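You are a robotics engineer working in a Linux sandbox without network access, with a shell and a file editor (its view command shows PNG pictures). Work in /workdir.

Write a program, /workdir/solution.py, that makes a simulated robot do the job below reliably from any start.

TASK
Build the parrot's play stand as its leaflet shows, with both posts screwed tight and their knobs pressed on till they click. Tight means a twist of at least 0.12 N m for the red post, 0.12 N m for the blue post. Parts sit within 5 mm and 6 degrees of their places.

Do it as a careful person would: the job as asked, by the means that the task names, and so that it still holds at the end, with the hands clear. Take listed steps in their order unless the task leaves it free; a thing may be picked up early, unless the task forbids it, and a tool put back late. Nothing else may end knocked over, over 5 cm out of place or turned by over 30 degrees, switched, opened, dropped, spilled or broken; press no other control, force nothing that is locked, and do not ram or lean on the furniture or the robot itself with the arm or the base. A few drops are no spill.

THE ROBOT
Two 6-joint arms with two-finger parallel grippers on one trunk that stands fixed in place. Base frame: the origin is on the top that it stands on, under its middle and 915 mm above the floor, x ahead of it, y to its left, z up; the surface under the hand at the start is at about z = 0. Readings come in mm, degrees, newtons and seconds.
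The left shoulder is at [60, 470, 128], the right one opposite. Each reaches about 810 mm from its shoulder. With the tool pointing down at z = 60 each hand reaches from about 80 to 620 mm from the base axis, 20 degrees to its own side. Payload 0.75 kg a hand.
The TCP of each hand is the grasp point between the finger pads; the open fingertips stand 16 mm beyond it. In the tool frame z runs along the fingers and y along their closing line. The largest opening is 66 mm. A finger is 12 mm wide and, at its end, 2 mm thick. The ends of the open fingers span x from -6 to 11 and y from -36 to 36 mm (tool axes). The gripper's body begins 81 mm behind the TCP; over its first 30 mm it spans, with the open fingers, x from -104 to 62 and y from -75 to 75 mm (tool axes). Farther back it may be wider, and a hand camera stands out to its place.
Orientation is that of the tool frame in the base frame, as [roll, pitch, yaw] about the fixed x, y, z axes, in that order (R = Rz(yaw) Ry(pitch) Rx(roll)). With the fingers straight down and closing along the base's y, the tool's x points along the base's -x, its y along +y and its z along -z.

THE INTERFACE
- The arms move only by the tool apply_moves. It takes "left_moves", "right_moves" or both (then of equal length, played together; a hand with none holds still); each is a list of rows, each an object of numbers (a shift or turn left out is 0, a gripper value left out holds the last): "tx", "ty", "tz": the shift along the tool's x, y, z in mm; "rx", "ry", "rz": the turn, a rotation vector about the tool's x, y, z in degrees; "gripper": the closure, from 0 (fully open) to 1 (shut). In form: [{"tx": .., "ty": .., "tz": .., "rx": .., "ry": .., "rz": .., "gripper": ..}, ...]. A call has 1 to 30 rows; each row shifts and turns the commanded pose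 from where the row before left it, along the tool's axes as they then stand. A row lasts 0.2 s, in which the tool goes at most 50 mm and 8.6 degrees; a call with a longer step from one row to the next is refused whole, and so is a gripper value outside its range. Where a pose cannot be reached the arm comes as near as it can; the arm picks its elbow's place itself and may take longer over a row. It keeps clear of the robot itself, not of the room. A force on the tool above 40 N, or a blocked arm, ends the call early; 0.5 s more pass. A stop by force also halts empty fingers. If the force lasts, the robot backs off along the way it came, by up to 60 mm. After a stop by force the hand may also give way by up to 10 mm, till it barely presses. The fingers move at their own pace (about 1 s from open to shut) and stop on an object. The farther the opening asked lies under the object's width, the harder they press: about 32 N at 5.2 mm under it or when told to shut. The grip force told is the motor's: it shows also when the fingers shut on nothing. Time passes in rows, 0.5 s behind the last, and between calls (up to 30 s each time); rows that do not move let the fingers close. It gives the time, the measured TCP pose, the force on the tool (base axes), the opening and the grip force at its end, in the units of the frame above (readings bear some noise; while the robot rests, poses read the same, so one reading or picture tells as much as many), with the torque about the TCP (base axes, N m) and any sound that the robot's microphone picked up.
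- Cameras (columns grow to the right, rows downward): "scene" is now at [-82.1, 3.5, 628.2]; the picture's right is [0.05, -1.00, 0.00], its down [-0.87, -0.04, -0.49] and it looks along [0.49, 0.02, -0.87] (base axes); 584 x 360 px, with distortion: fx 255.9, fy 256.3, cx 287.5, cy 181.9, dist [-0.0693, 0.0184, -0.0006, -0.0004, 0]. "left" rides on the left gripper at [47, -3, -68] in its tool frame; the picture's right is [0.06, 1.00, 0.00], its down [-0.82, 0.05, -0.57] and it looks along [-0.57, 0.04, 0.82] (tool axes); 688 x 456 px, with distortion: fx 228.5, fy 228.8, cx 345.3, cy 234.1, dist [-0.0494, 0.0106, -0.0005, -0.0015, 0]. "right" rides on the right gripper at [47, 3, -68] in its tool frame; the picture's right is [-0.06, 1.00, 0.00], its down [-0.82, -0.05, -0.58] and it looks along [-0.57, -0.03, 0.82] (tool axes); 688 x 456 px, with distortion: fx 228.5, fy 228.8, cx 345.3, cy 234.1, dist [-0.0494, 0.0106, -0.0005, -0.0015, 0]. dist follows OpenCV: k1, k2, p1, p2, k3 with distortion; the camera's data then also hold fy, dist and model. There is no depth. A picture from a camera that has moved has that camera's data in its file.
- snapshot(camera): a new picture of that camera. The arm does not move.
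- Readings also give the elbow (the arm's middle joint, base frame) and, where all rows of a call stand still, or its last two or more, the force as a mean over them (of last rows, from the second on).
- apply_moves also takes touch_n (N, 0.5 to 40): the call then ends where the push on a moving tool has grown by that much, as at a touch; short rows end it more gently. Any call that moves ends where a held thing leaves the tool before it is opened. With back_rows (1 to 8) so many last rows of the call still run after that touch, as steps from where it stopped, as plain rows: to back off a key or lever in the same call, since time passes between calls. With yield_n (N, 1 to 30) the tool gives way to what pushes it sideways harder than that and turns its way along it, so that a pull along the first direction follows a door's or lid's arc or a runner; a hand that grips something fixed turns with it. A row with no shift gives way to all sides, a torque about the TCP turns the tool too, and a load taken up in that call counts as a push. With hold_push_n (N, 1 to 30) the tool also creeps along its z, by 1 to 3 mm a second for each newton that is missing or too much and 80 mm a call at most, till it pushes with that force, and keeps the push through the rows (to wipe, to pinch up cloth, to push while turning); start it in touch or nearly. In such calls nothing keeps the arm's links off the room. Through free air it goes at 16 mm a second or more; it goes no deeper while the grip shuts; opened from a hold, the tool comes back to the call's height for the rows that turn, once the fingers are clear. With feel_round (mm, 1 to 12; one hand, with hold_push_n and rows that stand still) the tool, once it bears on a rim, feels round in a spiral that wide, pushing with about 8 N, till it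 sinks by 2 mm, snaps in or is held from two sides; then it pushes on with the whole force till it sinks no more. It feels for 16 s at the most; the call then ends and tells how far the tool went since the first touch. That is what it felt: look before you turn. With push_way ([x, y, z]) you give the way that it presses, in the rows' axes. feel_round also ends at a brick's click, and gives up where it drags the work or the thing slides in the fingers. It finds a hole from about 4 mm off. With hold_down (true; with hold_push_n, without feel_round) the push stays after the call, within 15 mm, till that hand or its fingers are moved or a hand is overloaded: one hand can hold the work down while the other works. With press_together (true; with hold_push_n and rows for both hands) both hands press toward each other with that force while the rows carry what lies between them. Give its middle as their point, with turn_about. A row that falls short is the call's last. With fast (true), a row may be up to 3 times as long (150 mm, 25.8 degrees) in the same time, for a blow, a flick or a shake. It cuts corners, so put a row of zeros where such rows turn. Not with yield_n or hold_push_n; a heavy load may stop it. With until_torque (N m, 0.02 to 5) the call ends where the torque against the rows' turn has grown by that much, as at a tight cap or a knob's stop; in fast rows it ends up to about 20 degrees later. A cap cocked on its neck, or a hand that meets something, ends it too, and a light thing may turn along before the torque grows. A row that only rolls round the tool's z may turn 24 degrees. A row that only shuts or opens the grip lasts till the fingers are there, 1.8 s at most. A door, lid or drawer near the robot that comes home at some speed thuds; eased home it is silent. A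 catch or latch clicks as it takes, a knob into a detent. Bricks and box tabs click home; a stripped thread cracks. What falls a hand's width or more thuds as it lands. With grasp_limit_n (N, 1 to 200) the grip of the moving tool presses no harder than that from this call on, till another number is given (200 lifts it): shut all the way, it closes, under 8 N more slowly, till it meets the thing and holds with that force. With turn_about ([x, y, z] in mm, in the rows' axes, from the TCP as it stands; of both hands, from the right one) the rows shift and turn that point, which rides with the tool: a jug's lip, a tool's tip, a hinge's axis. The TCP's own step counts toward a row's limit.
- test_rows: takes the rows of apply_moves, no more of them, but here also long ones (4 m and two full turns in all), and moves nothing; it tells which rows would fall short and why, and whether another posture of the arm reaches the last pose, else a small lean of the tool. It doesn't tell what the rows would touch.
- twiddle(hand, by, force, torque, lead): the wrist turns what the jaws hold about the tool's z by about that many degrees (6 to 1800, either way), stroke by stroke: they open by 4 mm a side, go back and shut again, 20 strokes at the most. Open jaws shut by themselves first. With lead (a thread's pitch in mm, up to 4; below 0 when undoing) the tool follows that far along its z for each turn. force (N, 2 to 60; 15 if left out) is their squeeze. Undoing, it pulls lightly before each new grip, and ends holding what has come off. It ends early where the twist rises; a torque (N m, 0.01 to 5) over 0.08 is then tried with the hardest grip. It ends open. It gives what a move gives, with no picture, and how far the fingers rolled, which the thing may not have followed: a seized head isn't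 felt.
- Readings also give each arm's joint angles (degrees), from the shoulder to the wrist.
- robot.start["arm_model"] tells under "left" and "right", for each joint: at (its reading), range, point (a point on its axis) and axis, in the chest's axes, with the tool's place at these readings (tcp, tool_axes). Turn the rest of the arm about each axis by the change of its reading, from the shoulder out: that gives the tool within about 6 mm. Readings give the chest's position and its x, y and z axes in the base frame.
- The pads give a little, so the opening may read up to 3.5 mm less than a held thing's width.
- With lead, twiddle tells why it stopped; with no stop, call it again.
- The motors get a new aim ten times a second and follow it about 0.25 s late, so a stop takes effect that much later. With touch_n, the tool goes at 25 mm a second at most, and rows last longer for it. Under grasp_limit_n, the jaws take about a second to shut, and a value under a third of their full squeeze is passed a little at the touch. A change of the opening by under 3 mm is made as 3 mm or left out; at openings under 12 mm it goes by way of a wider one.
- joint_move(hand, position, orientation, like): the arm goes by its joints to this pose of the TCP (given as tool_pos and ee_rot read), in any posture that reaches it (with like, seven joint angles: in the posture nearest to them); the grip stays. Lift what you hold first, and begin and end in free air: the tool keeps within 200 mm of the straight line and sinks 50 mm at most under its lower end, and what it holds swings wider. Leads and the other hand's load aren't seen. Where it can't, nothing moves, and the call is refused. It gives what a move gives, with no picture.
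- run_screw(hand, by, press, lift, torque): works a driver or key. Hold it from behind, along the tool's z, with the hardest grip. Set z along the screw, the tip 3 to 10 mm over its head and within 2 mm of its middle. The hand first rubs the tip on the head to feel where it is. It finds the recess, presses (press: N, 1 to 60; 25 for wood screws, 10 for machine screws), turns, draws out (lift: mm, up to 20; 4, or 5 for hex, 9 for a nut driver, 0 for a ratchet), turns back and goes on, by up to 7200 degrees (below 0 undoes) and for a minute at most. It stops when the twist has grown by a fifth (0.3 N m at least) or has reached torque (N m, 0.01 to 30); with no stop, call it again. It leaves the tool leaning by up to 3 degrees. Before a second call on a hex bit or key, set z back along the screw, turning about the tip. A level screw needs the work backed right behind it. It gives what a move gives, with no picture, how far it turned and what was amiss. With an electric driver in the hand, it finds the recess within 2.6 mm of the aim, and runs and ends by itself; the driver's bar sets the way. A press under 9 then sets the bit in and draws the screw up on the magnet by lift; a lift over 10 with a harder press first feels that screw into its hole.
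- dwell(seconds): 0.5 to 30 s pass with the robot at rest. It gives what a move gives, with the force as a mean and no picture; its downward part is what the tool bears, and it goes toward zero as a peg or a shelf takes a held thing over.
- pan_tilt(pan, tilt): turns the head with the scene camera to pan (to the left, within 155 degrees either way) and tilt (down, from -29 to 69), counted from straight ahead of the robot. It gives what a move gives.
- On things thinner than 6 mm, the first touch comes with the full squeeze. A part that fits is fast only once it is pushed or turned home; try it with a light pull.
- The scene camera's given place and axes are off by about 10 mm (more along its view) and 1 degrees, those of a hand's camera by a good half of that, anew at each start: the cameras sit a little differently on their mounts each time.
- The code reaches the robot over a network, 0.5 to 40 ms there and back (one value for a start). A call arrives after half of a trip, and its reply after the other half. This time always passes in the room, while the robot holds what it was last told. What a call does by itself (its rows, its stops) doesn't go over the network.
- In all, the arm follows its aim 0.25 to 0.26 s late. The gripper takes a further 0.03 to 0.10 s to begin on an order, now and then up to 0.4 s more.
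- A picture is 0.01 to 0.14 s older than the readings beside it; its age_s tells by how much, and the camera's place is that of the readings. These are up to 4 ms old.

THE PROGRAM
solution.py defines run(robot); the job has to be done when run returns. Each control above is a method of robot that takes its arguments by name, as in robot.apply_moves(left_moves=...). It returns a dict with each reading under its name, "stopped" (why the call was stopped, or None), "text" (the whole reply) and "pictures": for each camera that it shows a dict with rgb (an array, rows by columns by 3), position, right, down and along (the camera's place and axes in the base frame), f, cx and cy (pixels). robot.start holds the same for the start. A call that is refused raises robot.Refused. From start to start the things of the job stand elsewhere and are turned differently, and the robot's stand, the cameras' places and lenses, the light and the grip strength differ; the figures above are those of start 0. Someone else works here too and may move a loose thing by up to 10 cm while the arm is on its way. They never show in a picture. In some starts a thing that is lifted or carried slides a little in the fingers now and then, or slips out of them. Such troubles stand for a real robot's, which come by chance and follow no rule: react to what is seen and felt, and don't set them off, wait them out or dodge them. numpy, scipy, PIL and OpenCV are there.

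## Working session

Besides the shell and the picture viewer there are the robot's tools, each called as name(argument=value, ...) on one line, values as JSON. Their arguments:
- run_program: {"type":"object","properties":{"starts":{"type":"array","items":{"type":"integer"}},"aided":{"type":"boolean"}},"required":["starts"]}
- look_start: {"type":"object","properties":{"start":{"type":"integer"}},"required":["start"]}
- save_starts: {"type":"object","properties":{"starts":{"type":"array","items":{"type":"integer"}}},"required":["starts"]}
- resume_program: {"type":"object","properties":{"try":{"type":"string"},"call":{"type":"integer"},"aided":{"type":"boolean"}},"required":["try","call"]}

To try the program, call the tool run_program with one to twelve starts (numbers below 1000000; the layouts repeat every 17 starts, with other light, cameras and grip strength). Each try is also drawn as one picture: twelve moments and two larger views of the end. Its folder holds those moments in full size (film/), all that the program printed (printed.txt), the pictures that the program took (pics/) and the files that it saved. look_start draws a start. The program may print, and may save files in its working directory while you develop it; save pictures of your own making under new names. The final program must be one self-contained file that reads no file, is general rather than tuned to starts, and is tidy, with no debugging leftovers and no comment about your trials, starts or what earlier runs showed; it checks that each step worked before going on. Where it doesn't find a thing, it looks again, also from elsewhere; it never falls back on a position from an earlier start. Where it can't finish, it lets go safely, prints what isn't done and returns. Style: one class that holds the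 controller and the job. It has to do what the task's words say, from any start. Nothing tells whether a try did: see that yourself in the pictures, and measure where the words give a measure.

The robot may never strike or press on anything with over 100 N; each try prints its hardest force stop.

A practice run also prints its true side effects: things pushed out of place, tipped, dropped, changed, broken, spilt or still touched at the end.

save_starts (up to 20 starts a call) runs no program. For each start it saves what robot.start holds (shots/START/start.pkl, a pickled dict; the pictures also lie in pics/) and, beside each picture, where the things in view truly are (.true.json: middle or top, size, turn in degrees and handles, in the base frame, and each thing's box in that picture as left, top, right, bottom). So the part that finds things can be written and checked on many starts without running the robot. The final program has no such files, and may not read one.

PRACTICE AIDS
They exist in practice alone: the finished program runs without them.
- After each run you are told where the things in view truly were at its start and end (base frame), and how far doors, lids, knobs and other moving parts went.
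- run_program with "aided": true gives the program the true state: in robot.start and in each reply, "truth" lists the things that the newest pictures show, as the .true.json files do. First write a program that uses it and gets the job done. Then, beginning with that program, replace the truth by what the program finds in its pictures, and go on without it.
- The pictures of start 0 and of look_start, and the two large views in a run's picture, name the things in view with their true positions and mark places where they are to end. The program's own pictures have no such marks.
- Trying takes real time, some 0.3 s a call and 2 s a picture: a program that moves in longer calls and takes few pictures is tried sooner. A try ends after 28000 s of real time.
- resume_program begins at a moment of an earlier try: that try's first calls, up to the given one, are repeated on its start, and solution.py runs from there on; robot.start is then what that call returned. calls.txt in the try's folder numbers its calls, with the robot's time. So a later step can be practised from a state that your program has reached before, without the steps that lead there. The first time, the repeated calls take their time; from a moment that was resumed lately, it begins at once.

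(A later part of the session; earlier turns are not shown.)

```bash
cd /workdir && cat src/f_belief.py
```

```text
# ---------------------------------------------------------------- the controller and the job

PLAY = np.array([1.0, 1.0, 1.0, 0.22, 0.22, 0.22])  # how far a tool may lie from where its arm's model puts it
MISFIT = np.array([0.12, 0.12, 0.12, 0.0012, 0.0012, 0.0012, 0.35])  # of a shape in one picture: mm, radians, pixels
WRIST, SHOULDER_JOINT = np.array([0, 0, 0, 1, 1, 1.0]), np.eye(6)[1]
WORK_AREA = np.array([[70.0, -630.0], [500.0, 450.0]])
SURVEY_SPOTS = {'left': [(250, 60), (240, 250)], 'right': [(260, -200), (340, -390)]}
TALLEST_PART = 215.0
SURROUNDINGS = [shape(solids=[solid]) for solid in (
    box(475, 600, -200, 200, 0, 100), box(505, 600, -640, 460, 0, 150), box(600, 660, -640, 460, 0, 330),
    box(410, 620, -800, -640, 0, 340), drum(50, 0, 70), box(-150, 18, -32, 32, 0, 120), box(-150, 0, -25, 25, 0, 220),
    box(-150, -25, -25, 25, 0, 560), box(-150, -10, -60, 60, 560, 700))]


def area_around(spot):
    return np.clip(spot + np.array([[-170], [170]]), *WORK_AREA)


class Trouble(Exception):
    """A step did not go as it should."""


class PlayStandBuilder:
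    """Keeps a belief about the arms, cameras and parts, corrects it from pictures, and builds the stand.

    The belief is a tree of nodes, each with its pose in its parent's frame, and one covariance over all of them.
    """

    def __init__(self, robot):
        self.robot = robot
        self.reading = robot.start
        self.covariance = np.zeros((0, 0))
        self.nodes = []
        self.fixed = self.new_unknowns(np.zeros(6))
        self.arms = {hand: self.new_arm(hand) for hand in HANDS}
        self.cameras = {hand: arm.camera for hand, arm in self.arms.items()}
        self.cameras['scene'] = self.new_node(None, camera_pose(robot.start['pictures']['scene']), (9, 9, 11, 1, 1, 1))
        self.things = {name: self.new_thing(name, form) for name, form in kit().items()}
        self.base = self.things['base']
        self.surveying, self.watching, self.clicked = True, False, False

    # ------------------------------------------------------------ belief

    def new_unknowns(self, spreads):
        count = len(self.covariance)
        self.covariance = np.pad(self.covariance, (0, len(spreads)))
        self.covariance[count:, count:] = np.diag(np.square(spreads))
        return np.arange(count, count + len(spreads))

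    def new_node(self, parent, place, spreads, arm=None, **more):
        self.nodes.append(Record(parent=parent, place=place, at=self.new_unknowns(spreads), arm=arm, **more))
        return self.nodes[-1]

    def new_thing(self, name, form):
        """A thing is found while its place is known; it is fast once it is screwed tight or has clicked."""
        kind = next((word for word in name.split() if word in STYLES), 'base')
        return self.new_node(None, np.eye(4), np.zeros(6), name=name, form=form, kind=kind, style=STYLES.get(kind),
                             ends=STYLES[kind].ends if kind in STYLES else None, seat=seats().get(name),
                             found=False, fast=kind not in ('post', 'knob'), share=0.0, shown=0.0)

    def new_arm(self, hand):
        """An arm's unknowns: its stand, each joint's offset and sag, the play that is left, and the camera's mount."""
        q = joints_of(self.reading, hand)
        told = links(hand, q)[0]
        arm = Record(hand=hand, q=q, aim=told, aim_known=False, held=None, grasped=0.0, closure=0.0, opening=OPEN, errors=np.zeros(12),
                     trail=TRAIL.copy(), trail_covariance=TRAIL_SPREAD[:, None] ** 2 * np.eye(3),
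                     at=self.new_unknowns([1.2, 1.2, 1.2, 2.2, 2.2, 2.5, 0, 0.12, 0.2, 0.5, 0.5, 0]),
                     mount=inverse(told) @ camera_pose(self.robot.start['pictures'][hand]))
        stand = self.new_node(None, pose(SHOULDERS[hand]), (2, 2, 2, 0.3, 0.3, 0))
        arm.tool = self.new_node(stand, np.eye(4), PLAY, arm, ends=np.outer(BOTH, 15 * Y))
        arm.camera = self.new_node(arm.tool, arm.mount, (6, 6, 6, 0.5, 0.5, 0.5))
        return arm

    def locate(self, node):
        """The pose of a node, and how each unknown would shift and turn it (as a twist about the origin)."""
        outer, slopes = self.locate(node.parent) if node.parent else (np.eye(4), np.zeros((6, len(self.covariance))))
        if node.arm:
            arm, load = node.arm, burdens(node.arm.hand, node.arm.q)
            outer = outer @ pose(-SHOULDERS[arm.hand])
            tool, points, axes = links(arm.hand, arm.q + arm.errors[:6] + arm.errors[6:] * load)
            joints = twists(apply(outer, points), axes @ outer[:3, :3].T)
            slopes[:, arm.at] = np.c_[joints, joints * load]
            outer = outer @ tool
        place = outer @ node.place
        slopes[:3, node.at[:3]] = outer[:3, :3]
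        slopes[:, node.at[3:]] = twists(place[:3, 3], outer[:3, :3].T)
        return place, slopes

    def where(self, node):
        return self.locate(node)[0]

    def known(self):
        return [thing for thing in self.things.values() if thing.found and (thing.parent is not self.base or self.base.found)]

    def put(self, thing, place, spreads, parent=None):
        """Starts the belief about a thing afresh; place and spreads are in the frame of its new parent."""
        thing.parent, thing.place = parent, place
        self.covariance[thing.at] = self.covariance[:, thing.at] = 0
        self.loosen(thing, spreads)

    def loosen(self, node, spreads):
        self.covariance[node.at, node.at] += np.square(spreads)

    def allow_slip(self, arm, amount):
        """Allows for the held thing having slid between the pads by about so much, or swung about them."""
        thing = arm.held
        ways = block_diag(np.eye(3), np.eye(3))
        ways[:3, 3:] = twists(6 * Z - thing.place[:3, 3], np.eye(3))[:3]
        ways *= amount * np.array([1, 0.3, 1, 0.5, 2, 0.5])
        self.covariance[np.ix_(thing.at, thing.at)] += ways @ ways.T

    def correct(self, change):
        for node in self.nodes:
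            node.place = nudged(node.place, change[node.at])
        for arm in self.arms.values():
            arm.errors = arm.errors + change[arm.at]

    def follow(self, arm, q):
        """Takes in new joint angles; the farther the tool went, the less is known of its play."""
        step = gap(links(arm.hand, arm.q)[0], links(arm.hand, q)[0])
        arm.q = q
        kept = np.exp(-(length(step[:3]) + 3 * length(step[3:])) / 250)
        arm.tool.place = nudged(np.eye(4), kept * gap(np.eye(4), arm.tool.place))
        self.covariance[arm.tool.at] *= kept
        self.covariance[:, arm.tool.at] *= kept
        self.loosen(arm.tool, PLAY * np.sqrt((1.08 if step.any() else 1.02) - kept ** 2))

    def note(self, reading):
        """Takes in a reply of the robot, and tells why the call was stopped if it was."""
        self.reading = reading
        self.clicked |= 'snap' in reading['text']
        for hand, arm in self.arms.items():
            self.follow(arm, joints_of(reading, hand))
            arm.opening = max(reading[hand + '_opening'], 0.0)
        for arm in self.arms.values():
            if arm.held and (arm.opening < arm.grasped - 4 or 'left the tool' in (reading['stopped'] or '')):
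                thing, arm.held = arm.held, None
                self.put(thing, self.where(thing), np.zeros(6))
                thing.found = False
                self.guess_aim(arm)
                raise Trouble(f'the {thing.name} has slipped out of the fingers')
        return reading['stopped']

    # ------------------------------------------------------------ seeing

    def study(self, camera, picture, things, spheres):
        """Corrects the belief so that the things lie on their edges in the picture.

        Each thing is left with how many of its edge points showed and the share of them that matched.
        """
        change, trusted, count = np.zeros(len(self.covariance)), np.ones(len(things)), len(things)
        for rounds in range(12):
            picture.pose, eye_slopes = self.locate(camera)
            places, slopes = zip(*[self.locate(thing) for thing in things])
            marks = visible_marks(picture, [(thing.form, place) for thing, place in zip(things, places)], spheres)
            owned = (marks.owners == np.arange(count)[:, None]).astype(float)
            if not len(marks.points):
                shown = share = np.zeros(count)
                break
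            middles = np.array([apply(place, thing.form.middle) for thing, place in zip(things, places)])
            moves = np.array(slopes) - eye_slopes
            moves[:, :3] += np.cross(moves[:, 3:], middles[:, :, None], axis=1)
            linked = moves.reshape(6 * count, -1) @ self.covariance
            expected = linked @ moves.reshape(6 * count, -1).T
            grain = np.maximum(0.4 * length(marks.slopes), 1.0)
            rates = np.c_[marks.slopes, cross(marks.points - middles[marks.owners], marks.slopes), grain]
            own = expected.reshape(count, 6, count, 6)[np.arange(count), :, np.arange(count)]
            scatter = np.sqrt(np.abs(np.einsum('ni,nij,nj->n', rates[:, :6], own[marks.owners], rates[:, :6])))
            extra = np.minimum(3 * scatter, 45) * 0.6 ** rounds
            reaches = 2 * grain + extra
            offsets, found = find_edges(picture, marks, reaches)
            last = rounds > 0 and np.percentile(extra / grain, 95) < 1.2 or rounds == 11
            misses, so_far = -offsets, (moves @ change).ravel()
            for narrowing in (2, 3, 4, 5, 5):
                widths = np.maximum(reaches / narrowing, 0.6 * grain)
                weights = (found * marks.weights * trusted[marks.owners] / np.maximum(widths, 0.9 * grain) ** 2
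                           / (1 + (misses / widths) ** 2) ** 1.5)
                firm = ((owned * weights) @ (rates[:, :, None] * rates[:, None]).reshape(-1, 49)).reshape(-1, 7, 7)
                pull = ((owned * weights * offsets) @ rates)[..., None]
                eased = np.linalg.solve(np.eye(7) + firm * MISFIT ** 2, np.concatenate([firm, pull], 2))
                firm = block_diag(*eased[:, :6, :6])
                gain = np.linalg.inv(np.eye(6 * count) + firm @ expected)
                total = linked.T @ gain @ (firm @ so_far + eased[:, :6, 7].ravel())
                misses = ((moves @ (total - change))[marks.owners] * rates[:, :6]).sum(1) - offsets
                shown = owned @ marks.weights
                share = owned @ (marks.weights * found * (np.abs(misses) < 1.1 * grain)) / np.maximum(shown, 1)
                if last and narrowing == 4:
                    trusted = (share > 0.3) & (shown > 4)
            self.correct(total - change)
            change = total
            if last:
                self.covariance -= linked.T @ gain @ firm @ linked
                self.covariance = (self.covariance + self.covariance.T) / 2
                break
        picture.pose = self.where(camera)
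        for k, thing in enumerate(things):
            thing.shown, thing.share = shown[k], share[k]

    def take_picture(self, name, data=None):
        """A picture with its camera's believed pose; that of a hand has its own fingers blanked out."""
        picture = develop(data or self.robot.snapshot(camera=name)['pictures'][name])
        if name in HANDS:
            arm = self.arms[name]
            if arm.opening > OPEN - 1 and np.trace(self.covariance[np.ix_(arm.camera.at, arm.camera.at)]) > 0.25:
                fingers = Record(parent=arm.tool, place=np.eye(4), at=self.fixed, arm=None, form=finger_shape(OPEN))
                self.study(arm.camera, picture, [fingers], np.zeros((0, 4)))
            blank_fingers(picture, arm.camera.place, arm.opening)
        picture.pose = self.where(self.cameras[name])
        return picture

    def other_arms(self, name):
        return np.vstack([self.arm_spheres(arm) for hand, arm in self.arms.items() if hand != name])

    def look(self, name, picture=None):
        """Takes a picture and corrects the belief from it, with more doubt where it does not match at first."""
        picture = picture or self.take_picture(name)
        things, spheres, before, best = self.known(), self.other_arms(name), self.memory(), None
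        for doubt in (0, 1, 3, 7):
            self.recall(before)
            for arm in self.arms.values():
                self.loosen(arm.tool, min(doubt, 3) * PLAY * (arm.hand == name))
                if arm.held:
                    self.allow_slip(arm, doubt)
            self.loosen(self.base, doubt * np.array([1.5, 1.5, 0, 0, 0, 0.5]))
            self.study(self.cameras[name], picture, things, spheres)
            matches = [(thing.share, thing.shown) for thing in things]
            score = sum(share * np.sqrt(shown) for share, shown in matches) / max(sum(np.sqrt(shown) for _, shown in matches), 1)
            main = min([thing.share for thing in things if thing.shown > 20 and (thing is self.base or self.holder(thing))], default=1)
            if best is None or score + main > best[0] + 0.06:
                best = (score + main, self.memory(), matches)
            if score > 0.6 and main > 0.6 or doubt == 3 and main > 0.45:
                break
        self.recall(best[1])
        for thing, (share, shown) in zip(things, best[2]):
            thing.share, thing.shown = share, shown
        picture.pose = self.where(self.cameras[name])
        return picture

    def holder(self, thing):
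        return next((arm for arm in self.arms.values() if arm.held is thing), None)

    def pin(self, name, picture, thing, found):
        """Corrects the belief so that the thing shows about where a search of the picture has found it."""
        points = thing.form.middle + 0.6 * thing.form.radius * turnable(thing.form, found) * spokes(4) @ found[:3, :3]
        place, slopes = self.locate(thing)
        slopes = slopes - self.locate(self.cameras[name])[1]
        misses = (pixels_of(picture, apply(found, points)) - pixels_of(picture, apply(place, points))).ravel()
        rates = np.vstack([(pixels_of(picture, point + np.eye(3)) - pixels_of(picture, point)).T
                           @ (slopes[:3] + np.cross(slopes[3:], point, axis=0)) for point in apply(place, points)])
        noise = (4 if thing is self.base else 2.5) ** 2 * np.eye(len(misses))
        gain = self.covariance @ rates.T @ np.linalg.inv(rates @ self.covariance @ rates.T + noise)
        self.covariance -= gain @ rates @ self.covariance
        self.correct(gain @ misses)
        picture.pose = self.where(self.cameras[name])

    def memory(self):
        return ([(node.parent, node.place) for node in self.nodes], [arm.errors for arm in self.arms.values()],
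                self.covariance.copy())

    def recall(self, memory):
        for node, (parent, place) in zip(self.nodes, memory[0]):
            node.parent, node.place = parent, place
        for arm, errors in zip(self.arms.values(), memory[1]):
            arm.errors = errors
        self.covariance = memory[2].copy()

    def find(self, name, picture, thing, area=WORK_AREA, floors=(TRAY_FLOOR,), slack=0.5, fallen=False, afresh=True):
        """Searches a picture for a thing that rests on one of the floors within the area, and tells whether it was there.

        Unless afresh, the thing is taken to be where it was and the camera to be off.
        """
        camera, before, best = self.cameras[name], self.memory(), (0.0, None)
        others = [other for other in self.known() if other is not thing and other.parent is not thing]
        spheres = np.vstack([self.other_arms(name), *[moved_spheres(self.where(other), other.form.beads)
                                                       for other in others if other is not self.base]])

        def possible(place, floor):
            beads = moved_spheres(place, thing.form.beads)
            return self.room(beads, others).min() > -4 and (floor < BASE_TOP or self.room(beads - [0, 0, 9, 0], others).min() < 0)

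        places = [(score, place) for floor in floors for lie in thing.form.lies[:None if fallen else 1]
                  for score, place in likely_places(picture, thing.form, lie, floor, *area)[:40]
                  if score > 0.45 and (not afresh or possible(place, floor))]
        for score, place in sorted(places, key=lambda found: -found[0])[:4 + 4 * fallen]:
            if afresh:
                self.put(thing, place, (100, 100, slack, 0.3, 0.3, 30 * turnable(thing.form, place)))
            self.pin(name, picture, thing, place)
            self.study(camera, picture, [thing], spheres)
            self.report('  cand', thing.name, name, round(float(score), 2), place[:3, 3], round(thing.share, 2), round(thing.shown))
            if thing.share > 0.5 and thing.shown > 10 and score * thing.share > best[0]:
                best = (score * thing.share, self.memory())
            self.recall(before)
            picture.pose = self.where(camera)
            if best[0] > 0.7:
                break
        if best[1]:
            self.recall(best[1])
            picture.pose = self.where(camera)
            thing.found = True
        return best[1] is not None

    def report(self, *words):
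        print(*words)
```

```bash
cd /workdir && cat src/g_motion.py src/h_survey.py
```

```text
    # ------------------------------------------------------------ room
    # Joint angles in plans are the true ones; as_told() turns them into readings.

    def posture(self, arm):
        return arm.q + arm.errors[:6] + arm.errors[6:] * burdens(arm.hand, arm.q)

    def as_told(self, arm, q):
        return q - arm.errors[:6] - arm.errors[6:] * burdens(arm.hand, q - arm.errors[:6])

    def footing(self, arm):
        return arm.tool.parent.place @ pose(-SHOULDERS[arm.hand])

    def joints_to(self, arm, tools, near=np.zeros(6)):
        return joints_for(arm.hand, inverse(self.footing(arm)) @ tools @ inverse(arm.tool.place), near)

    def arm_spheres(self, arm, q=None, opening=None):
        spheres = arm_spheres(arm.hand, self.posture(arm) if q is None else q, arm.opening if opening is None else opening)
        spheres[..., :3] = apply(self.footing(arm), spheres[..., :3])
        return spheres

    def room(self, spheres, things):
        """The distance of each sphere from the things and the surroundings, as far as it matters."""
        least = np.minimum(spheres[..., 2] - spheres[..., 3], 35.0)
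        for form, place in [(thing.form, self.where(thing)) for thing in things] + [(form, np.eye(4)) for form in SURROUNDINGS]:
            points = apply(inverse(place), spheres[..., :3])
            near = (np.abs(points - form.middle) < form.half + spheres[..., 3:] + 35).all(-1)
            if near.any():
                distances = np.min([distance_to(solid, points[near]) for solid in form.solids], 0)
                least[near] = np.minimum(least[near], distances - spheres[near][:, 3])
        return least

    def clearances(self, arm, q, opening=None, with_load=True, with_other=True):
        """How far each sphere of the arm, and of what it holds, keeps from everything else at these postures."""
        spheres = self.arm_spheres(arm, q, opening)
        floors = np.zeros(spheres.shape[-2])
        floors[FINGERS:] = TRAY_RIM
        floors[:-LIMBS] += TALLEST_PART * self.surveying
        if arm.held and with_load:
            tools = self.footing(arm) @ links(arm.hand, q)[0]
            spheres = np.concatenate([spheres, moved_spheres(tools @ arm.held.place, arm.held.form.beads)], -2)
            floors = np.r_[floors, np.full(len(arm.held.form.beads), TRAY_FLOOR)]
        least = np.minimum(self.room(spheres, [thing for thing in self.known() if thing is not arm.held]),
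                           spheres[..., 2] - spheres[..., 3] - floors)
        return np.minimum(least, sphere_gaps(spheres, self.other_arms(arm.hand))) if with_other else least

    def rate(self, arm, tools, opening, with_other=False):
        """Costs and joint angles for a stack of ways, each a list of tool poses; the cost is infinite where one fails."""
        q = self.joints_to(arm, tools)
        spare = leeway(q - arm.errors[:6]).min(-1)
        fine = (spare > 0) & (np.abs(q[..., 4]).min(-1) > 10) & (np.abs(np.diff(q, axis=-2, prepend=q[..., :1, :])).max((-1, -2)) < 45)
        costs = np.full(fine.shape, np.inf)
        if fine.any():
            clear = np.concatenate([self.clearances(arm, some, opening, False, with_other).min(-2)
                                    for some in np.array_split(q[fine], fine.sum() // 100 + 1)])
            groups = np.stack([group.min(-1) for group in np.split(clear, [TIPS, FINGERS], -1)], -1)
            costs[fine] = np.where((groups > [-1.5, 0, 2]).all(-1), 0, np.inf) + (
                3 * (np.maximum(1 - groups / [4, 9, 20], 0) ** 2).sum(-1) + np.maximum(12 - spare[fine], 0) / 8
                + np.maximum(np.abs(q[fine][:, 0, 3]) - 20, 0) / 60 + np.abs(q[fine][:, 0, 5]) / 400
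                + np.maximum(30 - np.abs(q[fine][:, 0, 4]), 0) / 20)
        return costs, q

    def plan(self, arm, goal, margin=30.0):
        """A chain of postures that leads the arm to the goal with room to spare, or None."""
        start = self.posture(arm)
        ends = np.array([start, goal])
        at_ends = self.clearances(arm, ends).min(-1)

        def free(a, b):
            q = np.linspace(a, b, int(np.abs((b - a) * LEVERS).sum() / 25) + 2)
            away = np.abs((q[:, None] - ends) * LEVERS).sum(-1)
            return (self.clearances(arm, q).min(-1) >= np.minimum((at_ends - 0.5 + 0.1 * away).min(1), margin)).all()

        if free(start, goal):
            return [start, goal]
        chance = np.random.default_rng(0)
        for boldness in (0.3, 0.6, 1.2):
            vias = []
            for end, other in (ends, ends[::-1]):
                tool = links(arm.hand, end)[0]
                raised = joints_for(arm.hand, np.array([shifted(tool, (Z - back * tool[:3, 2]) * rise / (1 + back))
                                                        for back in (0, 3) for rise in (30, 70, 120, 180)]), end)
                drawn = end + chance.normal(size=(24, 6)) * [15, 15, 25, 15, 40, 40] * boldness + [0, -35 * boldness, 0, 0, 0, 0]
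                drawn += (other - end) * chance.uniform(0, 0.4, (24, 1))
                vias.append([end] + [via for via in np.vstack([raised, drawn]) if leeway(via - arm.errors[:6]) > 0 and free(end, via)])
            chains = sorted(([start, a, b, goal] for a in vias[0] for b in vias[1]),
                            key=lambda chain: length(np.diff(chain, axis=0) * LEVERS).sum())
            for chain in chains[:40] + chains[40::6]:
                if free(chain[1], chain[2]):
                    return chain
        return None

    # ------------------------------------------------------------ moving

    def rows_to(self, arm, aims):
        """The rows that take the commanded pose through the aims."""
        rows = []
        for aim in aims:
            step = gap(arm.aim, aim)
            for part in between(arm.aim, aim, int(max(length(step[:3]) / 49, length(step[3:]) / 8.5)) + 1):
                step = gap(np.eye(4), inverse(arm.aim) @ part)
                rows.append(dict(zip(('tx', 'ty', 'tz', 'rx', 'ry', 'rz'), step.tolist()), gripper=arm.closure))
                arm.aim = part
        return rows

    def command(self, arm, aims, **options):
        """Moves the commanded pose through the aims, and tells why the robot stopped early if it did."""
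        for first in range(0, len(aims), 24):
            rows = self.rows_to(arm, aims[first:first + 24])
            for some in (rows[:30], rows[30:]):
                if some and self.note(self.robot.apply_moves(**{arm.hand + '_moves': some}, **options)):
                    self.guess_aim(arm)
                    return self.reading['stopped']
        return None

    def guess_aim(self, arm):
        """After a stop, or a skill of the robot's own, the commanded pose is only roughly known."""
        arm.aim, arm.aim_known = links(arm.hand, self.ahead(arm, arm.q)[0])[0], False

    def reset_aim(self, arm):
        """Tells the arm outright to stay where it is, so that rows count from a known pose again."""
        self.guess_aim(arm)
        try:
            self.note(self.robot.joint_move(hand=arm.hand, position=arm.aim[:3, 3].tolist(),
                                            orientation=Rotation.from_matrix(arm.aim[:3, :3]).as_euler('xyz', degrees=True).tolist(),
                                            like=list(self.reading[arm.hand + '_joint angles'])))
            arm.aim_known = True
        except self.robot.Refused as refusal:
            self.report('refused', refusal)

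    def ahead(self, arm, told, lead=np.zeros(6)):
        """The command that brings the joints to these angles, and the terms of which their trail is made up.

        lead is 1 or -1 for a joint that is moving, and 0 for one that is to stay.
        """
        load = burdens(arm.hand, told)
        terms = np.c_[load, lead, lead * np.abs(load)]
        return told + (arm.trail * terms).sum(1), terms

    def track(self, arm, postures, free=True, **options):
        """Leads the arm through the postures; in free air, it learns from where it ends how its joints trail."""
        aims, before, lead = [], arm.q, np.zeros(6)
        for q in postures:
            told = self.as_told(arm, q)
            lead = np.clip(lead + (told - before) / 0.12, -1, 1)
            aim, terms = self.ahead(arm, told, lead)
            aims.append(aim)
            before = told
        stopped = self.command(arm, links(arm.hand, np.array(aims))[0], **options)
        if free and arm.aim_known and abs(told[4]) > 15:
            linked = (arm.trail_covariance @ terms[..., None])[..., 0]
            gains = linked / ((linked * terms).sum(1) + (0.18 + 0.6 * (1 - np.abs(lead))) ** 2)[:, None]
            arm.trail += gains * np.clip(told - arm.q, -0.6, 0.6)[:, None]
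            arm.trail_covariance += (0.03 * TRAIL_SPREAD[:, None]) ** 2 * np.eye(3) - gains[:, :, None] * linked[:, None]
        return stopped

    def travel(self, arm, goal):
        """Takes the arm to a posture by a clear way."""
        if not arm.aim_known:
            self.reset_aim(arm)
        chain = self.plan(arm, goal) or self.plan(arm, goal, 12.0)
        if not chain:
            raise Trouble(f'the {arm.hand} arm finds no clear way')
        dense = np.vstack([np.linspace(a, b, 20, endpoint=False) for a, b in zip(chain, chain[1:])] + [goal])
        tools = links(arm.hand, dense)[0]
        steps = np.max([length(np.diff(tools[:, :3, 3], axis=0)) / 42, length(turn_of(inverse(tools[:-1]) @ tools[1:])) / 7.5,
                        np.abs(np.diff(dense, axis=0)).max(1) / 8], 0)
        clock = np.r_[0, np.cumsum(steps + 1e-9)]
        count = int(clock[-1]) + 1
        times = np.interp(np.arange(1, count + 4), [0, 1, count + 0.01, count + 2], [0, min(0.5, clock[-1] / 3), max(clock[-1] - 0.7, clock[-1] * 2 / 3), clock[-1]])
        self.expect_free(self.track(arm, np.array([np.interp(times, clock, joint) for joint in dense.T]).T))

    def expect_free(self, stopped):
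        if stopped:
            raise Trouble(stopped)

    def glide(self, arm, tool, pace=15.0, **options):
        """Moves the tool along a straight line, by pace a row."""
        here = self.where(arm.tool)
        step = gap(here, tool)
        count = int(max(length(step[:3]), 4 * length(step[3:])) / pace) + 1
        q = self.joints_to(arm, between(here, tool, count), self.posture(arm))
        if leeway(q - arm.errors[:6]).min() < -2.5:
            raise Trouble(f'the {arm.hand} arm cannot reach')
        return self.track(arm, np.vstack([q, q[-1]]), **options)

    def creep(self, arm, change, **options):
        """Turns some joints a little; the others are told to stay where their friction holds them best."""
        self.expect_free(self.track(arm, self.posture(arm) + np.outer((0.5, 1, 1), change), **options))

    def wiggle(self, arm, change, ways):
        """Turns the commanded joints by change, and swings them to and fro along three ways."""
        times = np.linspace(0, 1, 17)[1:, None]
        swings = np.sqrt(np.abs(np.sin(np.pi * times))) * np.sin(2 * np.pi * (times * [2.5, 2.5, 1.6] + [0, 0.25, 0]))
        aims = joints_for(arm.hand, arm.aim, arm.q) + np.minimum(4 * times, 1) * change + swings @ ways
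        self.expect_free(self.command(arm, links(arm.hand, aims)[0]))

    def grip(self, arm, opening, **options):
        arm.closure = float(np.clip(1 - opening / OPEN, 0, 1))
        self.command(arm, [arm.aim], **options)

    def park(self, arm):
        rest = np.array([8 * np.sign(SHOULDERS[arm.hand][1]), -32, 100, 0, 92, 0])
        if np.abs(self.posture(arm) - rest).max() > 5:
            self.travel(arm, rest)

    def take_post(self, arm, tools, costs):
        """Takes a hand to the cheapest of the poses that it can get to, and tells whether there was one."""
        more, q = self.rate(arm, tools[:, None], arm.opening, with_other=True)
        costs = np.nan_to_num(costs + more + np.abs(q[:, 0, 5]) / 200, nan=np.inf)
        for k in [k for k in np.argsort(costs)[:60] if costs[k] < np.inf and self.clearances(arm, q[k]).min() > 14][:6]:
            if self.plan(arm, q[k, 0]):
                self.travel(arm, q[k, 0])
                return True
        return False

    def view(self, arm, spot, distance=370.0):
        """Takes a picture of a spot on the table with a hand's camera from above, if the arm can."""
        eye, point = arm.camera.place[:3, 3], np.r_[spot, 0.0]
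        tools = (pose(point) @ ANY_YAW[:, None] @ about(1, np.array([0, -15, -30.0])) @ DOWN
                 @ pose(-eye - distance * unit([-0.27, 0, 1]))).reshape(-1, 4, 4)
        if self.take_post(arm, tools, angle_between(apply(tools, eye[None])[:, 0] - point, Z) / 15):
            return self.take_picture(arm.hand)
        return None

    def watch(self, arm, points):
        """Posts a hand's camera where it best adds to what the other hand's camera sees of the points."""
        def sharpness(cameras, spheres):
            sights = apply(inverse(cameras), points)
            seen = (np.abs(sights[..., :2]) < sights[..., 2:] * [1.2, 0.85]).all(-1) & np.array(
                [~behind_spheres(spheres, camera[:3, 3], points) for camera in cameras])
            ways = unit(points - cameras[:, None, :3, 3])[..., :2]
            return (np.eye(2) - 0.95 * ways[..., None] * ways[..., None, :]) * (seen / length(sights) ** 2)[..., None, None]

        worker, eye = self.other(arm), arm.camera.place[:3, 3]
        spheres = np.vstack([moved_spheres(self.where(thing), thing.form.beads) for thing in self.known() if thing is not self.base])
        spheres = spheres[sphere_gaps(spheres, np.c_[points, np.zeros(len(points))]) > 25]
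        tools = (pose(points.mean(0)) @ ANY_YAW[:, None, None] @ about(1, np.array([-38, -25, -10.0]))[:, None] @ DOWN
                 @ pose(-eye - np.outer((130, 170, 230, 320), unit([-0.57, 0, 1])))).reshape(-1, 4, 4)
        both = (sharpness(self.where(worker.camera)[None], spheres) + np.eye(2) / 900 ** 2
                + sharpness(tools @ arm.camera.place, np.vstack([spheres, self.arm_spheres(worker)])))
        return self.take_post(arm, tools, np.linalg.eigvalsh(both).min((1, 2)) ** -0.5 / 25)

    # ------------------------------------------------------------ finding the parts

    def survey(self):
        """Finds every part, and learns how each arm and camera lies to its readings."""
        for arm in self.arms.values():
            self.take_picture(arm.hand, self.robot.start['pictures'][arm.hand])
            self.park(arm)
        picture = self.take_picture('scene')
        self.find('scene', picture, self.base, floors=[0], slack=0.1)
        for name, thing in self.things.items():
            if name.split()[0] in HUES:
                self.find('scene', picture, thing)
        for hand, spots in SURVEY_SPOTS.items():
            for spot in spots:
                picture = self.view(self.arms[hand], spot)
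                if picture and spot is spots[0]:
                    self.find(hand, picture, self.base, floors=[0], slack=0.1, afresh=not self.base.found)
                if picture:
                    self.look(hand, picture)
                    for thing in self.things.values():
                        if not thing.found and thing is not self.base:
                            self.find(hand, picture, thing, area_around(spot))
            self.park(self.arms[hand])
        for thing in self.things.values():
            if not thing.found:
                self.search(thing, WORK_AREA.mean(0))
        self.surveying = False

    def search(self, thing, around):
        """Looks for a thing, standing or fallen, around a spot and then ever farther from it."""
        thing.found = False
        floors = [0] if thing is self.base else [TRAY_FLOOR / 2, BASE_TOP]
        grid = lattice((170, 370), np.arange(-480, 400, 190), [0])[:, :2]
        for count, spot in enumerate([around, around, *grid[np.argsort(length(grid - around))]]):
            free = [arm for arm in self.arms.values() if not arm.held]
            for arm in sorted(free, key=lambda arm: length(SHOULDERS[arm.hand][:2] - spot), reverse=count == 1):
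                self.park(self.other(arm))
                picture = self.view(arm, spot)
                if picture:
                    self.look(arm.hand, picture)
                    if self.find(arm.hand, picture, thing, area_around(spot), floors, 0.1 if thing is self.base else 3, fallen=True):
                        return
                    break
        raise Trouble(f'the {thing.name} is nowhere to be seen')
```

```bash
cd /workdir && cat src/i_handling.py
```

```text
    # ------------------------------------------------------------ steering by sight

    def other(self, arm):
        return self.arms[HANDS[arm.hand == 'left']]

    def tool_for(self, arm, node, place):
        return place if node is arm.tool else place @ inverse(node.place)

    def look_both(self, arm):
        """Looks with a hand's camera, and with the other one if it is watching."""
        for hand in [arm.hand] + [self.other(arm).hand] * self.watching:
            self.look(hand)

    def after_contact(self, arm):
        self.loosen(self.base, (0.5, 0.5, 0, 0, 0, 0.2))
        self.allow_slip(arm, 0.7)
        self.look_both(arm)

    def offsets(self, arm, node, goal, landing=False):
        """How a node, the tool or what it holds, lies to a goal.

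        errors holds the sideways misses of its two ends, its tilt and its height, and rates how each joint changes
        them.  With landing, the misses and the tilt are those that it would have if the shoulder alone lowered it there.
        """
        place, slopes = self.locate(node)
        joints, misses = slopes[:, arm.at[:6]], apply(place, node.ends) - apply(goal, node.ends)
        shifts = np.array([joints[:3] + cross(joints[3:].T, end).T for end in apply(place, node.ends)])
        both = np.c_[np.r_[misses[:, :2].ravel(), gap(goal, place)[3:5], misses[:, 2].mean()],
                     np.vstack([*shifts[:, :2], joints[3:5], shifts[:, 2].mean(0)])]
        if landing:
            both[:6] -= np.outer(both[:6, 2], both[6] / both[6, 2])
        return Record(errors=both[:, 0], rates=both[:, 1:], aside=sideways(both[:, 0]), tilt=length(both[4:6, 0]),
                      height=both[6, 0], lowest=misses[:, 2].min(), highest=misses[:, 2].max())

    def approach(self, arm, node, goal, now, height, leave):
        """Takes a step toward a pose so high over the goal: by the wrist if that will do, else by the whole arm."""
        errors = now.errors - height * np.eye(7)[6]
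        change = trim(errors, now.rates, WRIST)
        if abs((errors + now.rates @ change)[6]) > leave:
            change = trim(errors, now.rates, WRIST + SHOULDER_JOINT)
        rest = errors + now.rates @ change
        if now.aside < 6 and abs(errors[6]) < 12 and sideways(rest) < 0.4 and length(rest[4:6]) < 1.4:
            self.creep(arm, change)
        else:
            self.expect_free(self.glide(arm, self.tool_for(arm, node, shifted(goal, height * Z)), 6.0))

    def steer(self, arm, node, goal, within, tries=3):
        """Brings a node to the pose that goal() gives, with a look before each step."""
        for attempt in range(tries + 1):
            self.look(arm.hand)
            now, leave = self.offsets(arm, node, goal()), max(within, 1.8)
            self.report('  miss', now.errors, now.aside)
            if now.aside < within and abs(now.height) < leave and now.tilt < leave:
                return
            if attempt < tries:
                self.approach(arm, node, goal(), now, 0, leave - 0.5)
        if max(now.aside, abs(now.height)) > within + 3.5:
            raise Trouble(f'the {arm.hand} hand does not get where it should')

    def reach(self, arm, tool):
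        q = self.joints_to(arm, tool)
        if leeway(q - arm.errors[:6]) < -2.5:
            raise Trouble(f'the {arm.hand} arm cannot reach')
        self.travel(arm, q)

    def back_off(self, arm, distance):
        self.expect_free(self.glide(arm, self.where(arm.tool) @ pose(-distance * Z)))

    def lift(self, arm, height):
        self.expect_free(self.glide(arm, shifted(self.where(arm.tool), height * Z), 10.0, free=False))

    # ------------------------------------------------------------ taking and leaving

    def rate_descents(self, arm, thing, tools, rise):
        """The costs of lowering a part from so high to where the tool has these poses, and of backing off from it."""
        led = shifted(tools[..., None, :, :], np.linspace(rise, 0, int(rise / 45) + 2)[:, None] * Z)
        return self.rate(arm, np.concatenate([led, led[..., -1:, :, :] @ pose(-thing.style.back * Z)], -3), thing.style.width + 12)[0]

    def choose(self, thing, start, end, rise):
        """The best way to take a part at start, given that it is to be lowered to end from so high."""
        best, style = Record(cost=np.inf), thing.style
        holds = style.turns @ style.holds[:, None]
        taken = start @ holds
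        for arm in self.arms.values():
            costs, _ = self.rate(arm, np.stack([taken @ pose(-style.back * Z), taken, shifted(taken, 30 * Z)], 2), style.opening)
            usable = np.flatnonzero(costs.min(1) < np.inf)
            for kind, onward in zip(usable, self.rate_descents(arm, thing, end @ holds[usable], rise)):
                cost = style.costs[kind] + costs[kind].min() + onward.min()
                if cost < best.cost:
                    best = Record(cost=cost, arm=arm, hold=style.holds[kind], turn=style.turns[costs[kind].argmin()])
        return best

    def take(self, thing, way):
        """Picks a part up."""
        arm, style = way.arm, thing.style
        self.park(self.other(arm))
        arm.closure = 1 - style.opening / OPEN

        def hold(back=0.0):
            if thing.share < 0.45:
                raise Trouble(f'the {thing.name} is not where it was')
            return self.where(thing) @ way.turn @ way.hold @ pose(-back * Z)

        self.reach(arm, self.where(thing) @ way.turn @ way.hold @ pose(-style.back * Z))
        self.loosen(thing, (1.5, 1.5, 0, 0, 0, turnable(thing.form, thing.place)))
        self.steer(arm, arm.tool, lambda: hold(style.back), 2.5, 2)
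        self.expect_free(self.glide(arm, hold(), 8.0))
        self.steer(arm, arm.tool, lambda: self.where(thing) @ way.turn @ way.hold, 1.5, 2)
        self.grip(arm, 0, grasp_limit_n=200)
        self.report('gripped', thing.name, arm.opening, self.reading[arm.hand + '_finger_force'])
        if not -6 < arm.opening - style.width < 3:
            raise Trouble(f'the fingers have missed the {thing.name}')
        self.put(thing, inverse(self.where(arm.tool)) @ self.where(thing) @ way.turn, np.full(6, 1.5), arm.tool)
        arm.held, arm.grasped = thing, arm.opening
        self.lift(arm, 30)
        self.look(arm.hand)
        self.report('in hand', gap(inverse(way.hold), thing.place))

    def carry(self, arm, ends, rise):
        """Takes the held part to so high over the best of these poses, and tells which that is."""
        thing = arm.held
        tools = ends @ inverse(thing.place)
        costs = self.rate_descents(arm, thing, tools, rise)
        if costs.min() == np.inf:
            raise Trouble(f'the {thing.name} cannot be put there as it is held')
        self.reach(arm, shifted(tools[costs.argmin()], (rise + 6) * Z))
        self.allow_slip(arm, 1)
        self.look(arm.hand)
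        return costs.argmin()

    def let_go(self, arm, parent=None):
        """Opens the fingers round the held part, and backs off from it."""
        thing, arm.held = arm.held, None
        place = self.where(thing) if parent is None else inverse(self.where(parent)) @ self.where(thing)
        self.put(thing, place, np.full(6, 1.5), parent)
        self.grip(arm, arm.grasped + 17)
        self.back_off(arm, thing.style.back)
        self.look_both(arm)

    def free_spots(self, thing):
        """Lists of poses at which a part could rest: on the base, and then on the bare table between the arms."""
        lies = thing.form.lies[0][None] if thing.kind != 'post' else about(2, np.arange(0, 360, 45.0)) @ thing.form.lies[1]
        others = [other for other in self.known() if other is not thing and other is not self.base]
        spots = (self.where(self.base) @ pose(lattice([0], (-70, -30), [BASE_TOP]))[:, None] @ lies).reshape(-1, 4, 4)
        yield [spot for spot in spots if self.room(moved_spheres(spot, thing.form.beads), others).min() > 15 and thing.kind != 'post']
        for arm in self.arms.values():
            self.park(arm)
        picture = self.look('scene')
        xs, ys = np.arange(20.0, 520, 4), np.arange(-260.0, 260, 4)
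        pixels = pixels_of(picture, lattice(xs, ys, [0])).reshape(len(xs), len(ys), 2)
        light, strength = [cv2.medianBlur(sample(image, pixels), 5) for image in (picture.light, picture.strength)]
        bare = (light > np.percentile(light, 85) - 0.17) & (strength < 0.11) & in_view(picture, pixels)
        room = 4 * cv2.distanceTransform(np.pad(bare, 1).astype(np.uint8), cv2.DIST_L2, 5)[1:-1, 1:-1]
        spots = (pose(lattice(xs[::4], ys[::4], [0]))[:, None] @ lies).reshape(-1, 4, 4)
        beads = moved_spheres(spots, thing.form.beads)
        spots = spots[(sample(room, (beads[..., 1::-1] - [ys[0], xs[0]]) / 4) > beads[..., 3] + 8).all(1)]
        yield spots[np.argsort(np.max([length(spots[:, :3, 3] - shoulder) for shoulder in SHOULDERS.values()], 0))][:40]

    def hand_over(self, thing):
        """Sets a part down at a spot from where it can be taken to its seat."""
        best = (np.inf, None, None)
        for spots in self.free_spots(thing):
            for spot in spots:
                onward = self.choose(thing, spot, self.seat_of(thing), thing.style.rims[0] + 10)
                way = self.choose(thing, self.where(thing), spot, 20) if onward.cost < best[0] else onward
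                if way.cost + onward.cost < best[0]:
                    best = (way.cost + onward.cost, way, spot)
            if best[1]:
                break
        _, way, spot = best
        if way:
            self.report('hand over', best[0], spot[:3, 3], way.arm.hand)
            self.take(thing, way)
            self.set_down(way.arm, spot[None])

    def set_down(self, arm, spots):
        """Leaves the held part at the best of these spots."""
        thing = arm.held
        ends = (np.asarray(spots)[:, None] @ thing.style.turns).reshape(-1, 4, 4)
        spot = ends[self.carry(arm, ends, 20)]
        self.steer(arm, thing, lambda: shifted(spot, 15 * Z), 4.0, 1)
        spot = pose(np.r_[self.where(thing)[:2, 3], spot[2, 3]], spot[:3, :3])
        self.expect_free(self.glide(arm, self.tool_for(arm, thing, shifted(spot, -2 * Z)), 4.0, free=False))
        self.let_go(arm)
        self.put(thing, spot, (3, 3, 0.7, 0.3, 0.3, 3 * turnable(thing.form, spot)))
        self.look(arm.hand)

    def put_aside(self, arm):
        """Leaves the held part at any free spot."""
        for spots in self.free_spots(arm.held):
            try:
                if len(spots):
                    return self.set_down(arm, spots)
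            except Trouble:
                if not arm.held:
                    raise
        raise Trouble(f'there is no room to put the {arm.held.name} down')

    # ------------------------------------------------------------ fitting

    def seat_of(self, thing):
        return self.where(self.base) @ thing.seat

    def is_seated(self, thing):
        """Whether a part is believed to rest at its seat, fast or not."""
        if not thing.found or self.holder(thing):
            return False
        place = inverse(self.seat_of(thing)) @ self.where(thing)
        ends = apply(place, thing.ends)
        misses = min(ends - thing.ends, ends[::-1] - thing.ends, key=lambda misses: length(misses).max())
        upright = thing.kind == 'rung' or angle_between(place[:3, 2], Z) < 6
        return upright and length(misses[:, :2]).max() < 5 and -4 < misses[:, 2].min() and misses[:, 2].max() < thing.style.rest + 4

    def hover(self, arm, goal, within):
        """Brings the held part just over goal(), to where it is about to land on it."""
        for attempt in range(8):
            now = self.offsets(arm, arm.held, goal(), landing=True)
            self.report('  aim', now.errors, now.aside)
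            if now.aside < within + 0.9 and now.tilt < 1.6 and 0.7 < now.lowest and now.height < 11 or attempt == 7:
                return now
            self.approach(arm, arm.held, goal(), now, 4.5 + now.height - now.lowest, 2.5)
            self.look_both(arm)

    def work_in(self, arm, goal, depth):
        """Rubs the held part about on what it bears on till it has sunk so far under goal(); tells whether it did."""
        for attempt in range(4):
            self.after_contact(arm)
            now = self.offsets(arm, arm.held, goal())
            self.report('rim', now.errors, now.highest)
            if now.highest < -depth or attempt == 3 or now.aside > 5 or now.tilt > 5:
                return now.highest < -depth
            across = unit(np.cross(Z, np.diff(apply(goal(), arm.held.ends), axis=0)[0]))
            swings = 1.2 * np.array([[1, 0, 1, 0], [0, 1, 0, 1], np.r_[across[:2], -across[:2]]])
            steps = [trim(np.r_[errors, 0, 0, 0], now.rates, WRIST, level=True) for errors in (now.errors[:4], *swings)]
            self.wiggle(arm, steps[0] - (1.3 + max(now.lowest, 0)) / now.rates[6, 1] * SHOULDER_JOINT, np.array(steps[1:]))

    def pass_rim(self, arm, seat, rim, within):
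        """Lowers the held part past a rim; seat(height) gives its pose that high over its seat."""
        for attempt in range(7):
            aside = 0.4 * np.sqrt(attempt) * turn(137 * attempt * Z) @ X
            now = self.hover(arm, lambda: shifted(seat(rim), aside), within)
            change = trim(np.r_[now.errors[:6], 0], now.rates, WRIST)
            self.creep(arm, change - (now.highest + now.rates[6] @ change + 4.5) / now.rates[6, 1] * SHOULDER_JOINT, free=False)
            if self.work_in(arm, lambda: shifted(seat(rim), aside), 2.2):
                return
            self.lift(arm, 6 - min(self.offsets(arm, arm.held, seat(rim)).lowest, 0))
            self.after_contact(arm)
        raise Trouble(f'the {arm.held.name} does not go in')

    def fetch(self, thing):
        """Takes a part so that it can be brought to its seat, by way of the other hand if need be."""
        for attempt in range(2):
            way = self.choose(thing, self.where(thing), self.seat_of(thing), thing.style.rims[0] + 10)
            if way.cost < (np.inf if attempt else 8):
                self.report('way', thing.name, way.cost, way.arm.hand, way.hold[:3, 3])
                return self.take(thing, way)
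            if not attempt:
                self.hand_over(thing)
        raise Trouble(f'no hand can take the {thing.name} to its place')

    def bring(self, arm):
        """Takes the held part to its seat and leaves it there."""
        thing, style = arm.held, arm.held.style
        spin = style.turns[self.carry(arm, self.seat_of(thing) @ style.turns, style.rims[0] + 10)]

        def seat(height):
            return shifted(self.seat_of(thing) @ spin, height * Z)

        self.checkpoint('hover')
        self.watching = style.within[-1] < 1 and self.watch(self.other(arm), apply(seat(style.rims[-1] + 3), style.ends))
        self.look_both(arm)
        if self.base.share < 0.3 and self.base.shown > 40:
            self.base.found = False
            raise Trouble('the base is not where it was')
        for rim, within in zip(style.rims, style.within):
            self.pass_rim(arm, seat, rim, within)
        for height in np.linspace(rim - 5, style.rest - 2.5, int(rim / 45) + 2)[1:]:
            self.expect_free(self.glide(arm, self.tool_for(arm, thing, seat(height)), 5.0, free=False))
            if height > style.rest:
                self.after_contact(arm)
        if not self.work_in(arm, lambda: seat(style.rest + 3), 0):
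            raise Trouble(f'the {thing.name} does not go all the way down')
        self.let_go(arm, self.base)
        self.watching = False
        self.report('left at', gap(seat(0), self.where(thing)), thing.share, thing.shown)
        if not self.is_seated(thing) or thing.share < 0.35 and thing.shown > 15:
            raise Trouble(f'the {thing.name} has not stayed in its place')
```

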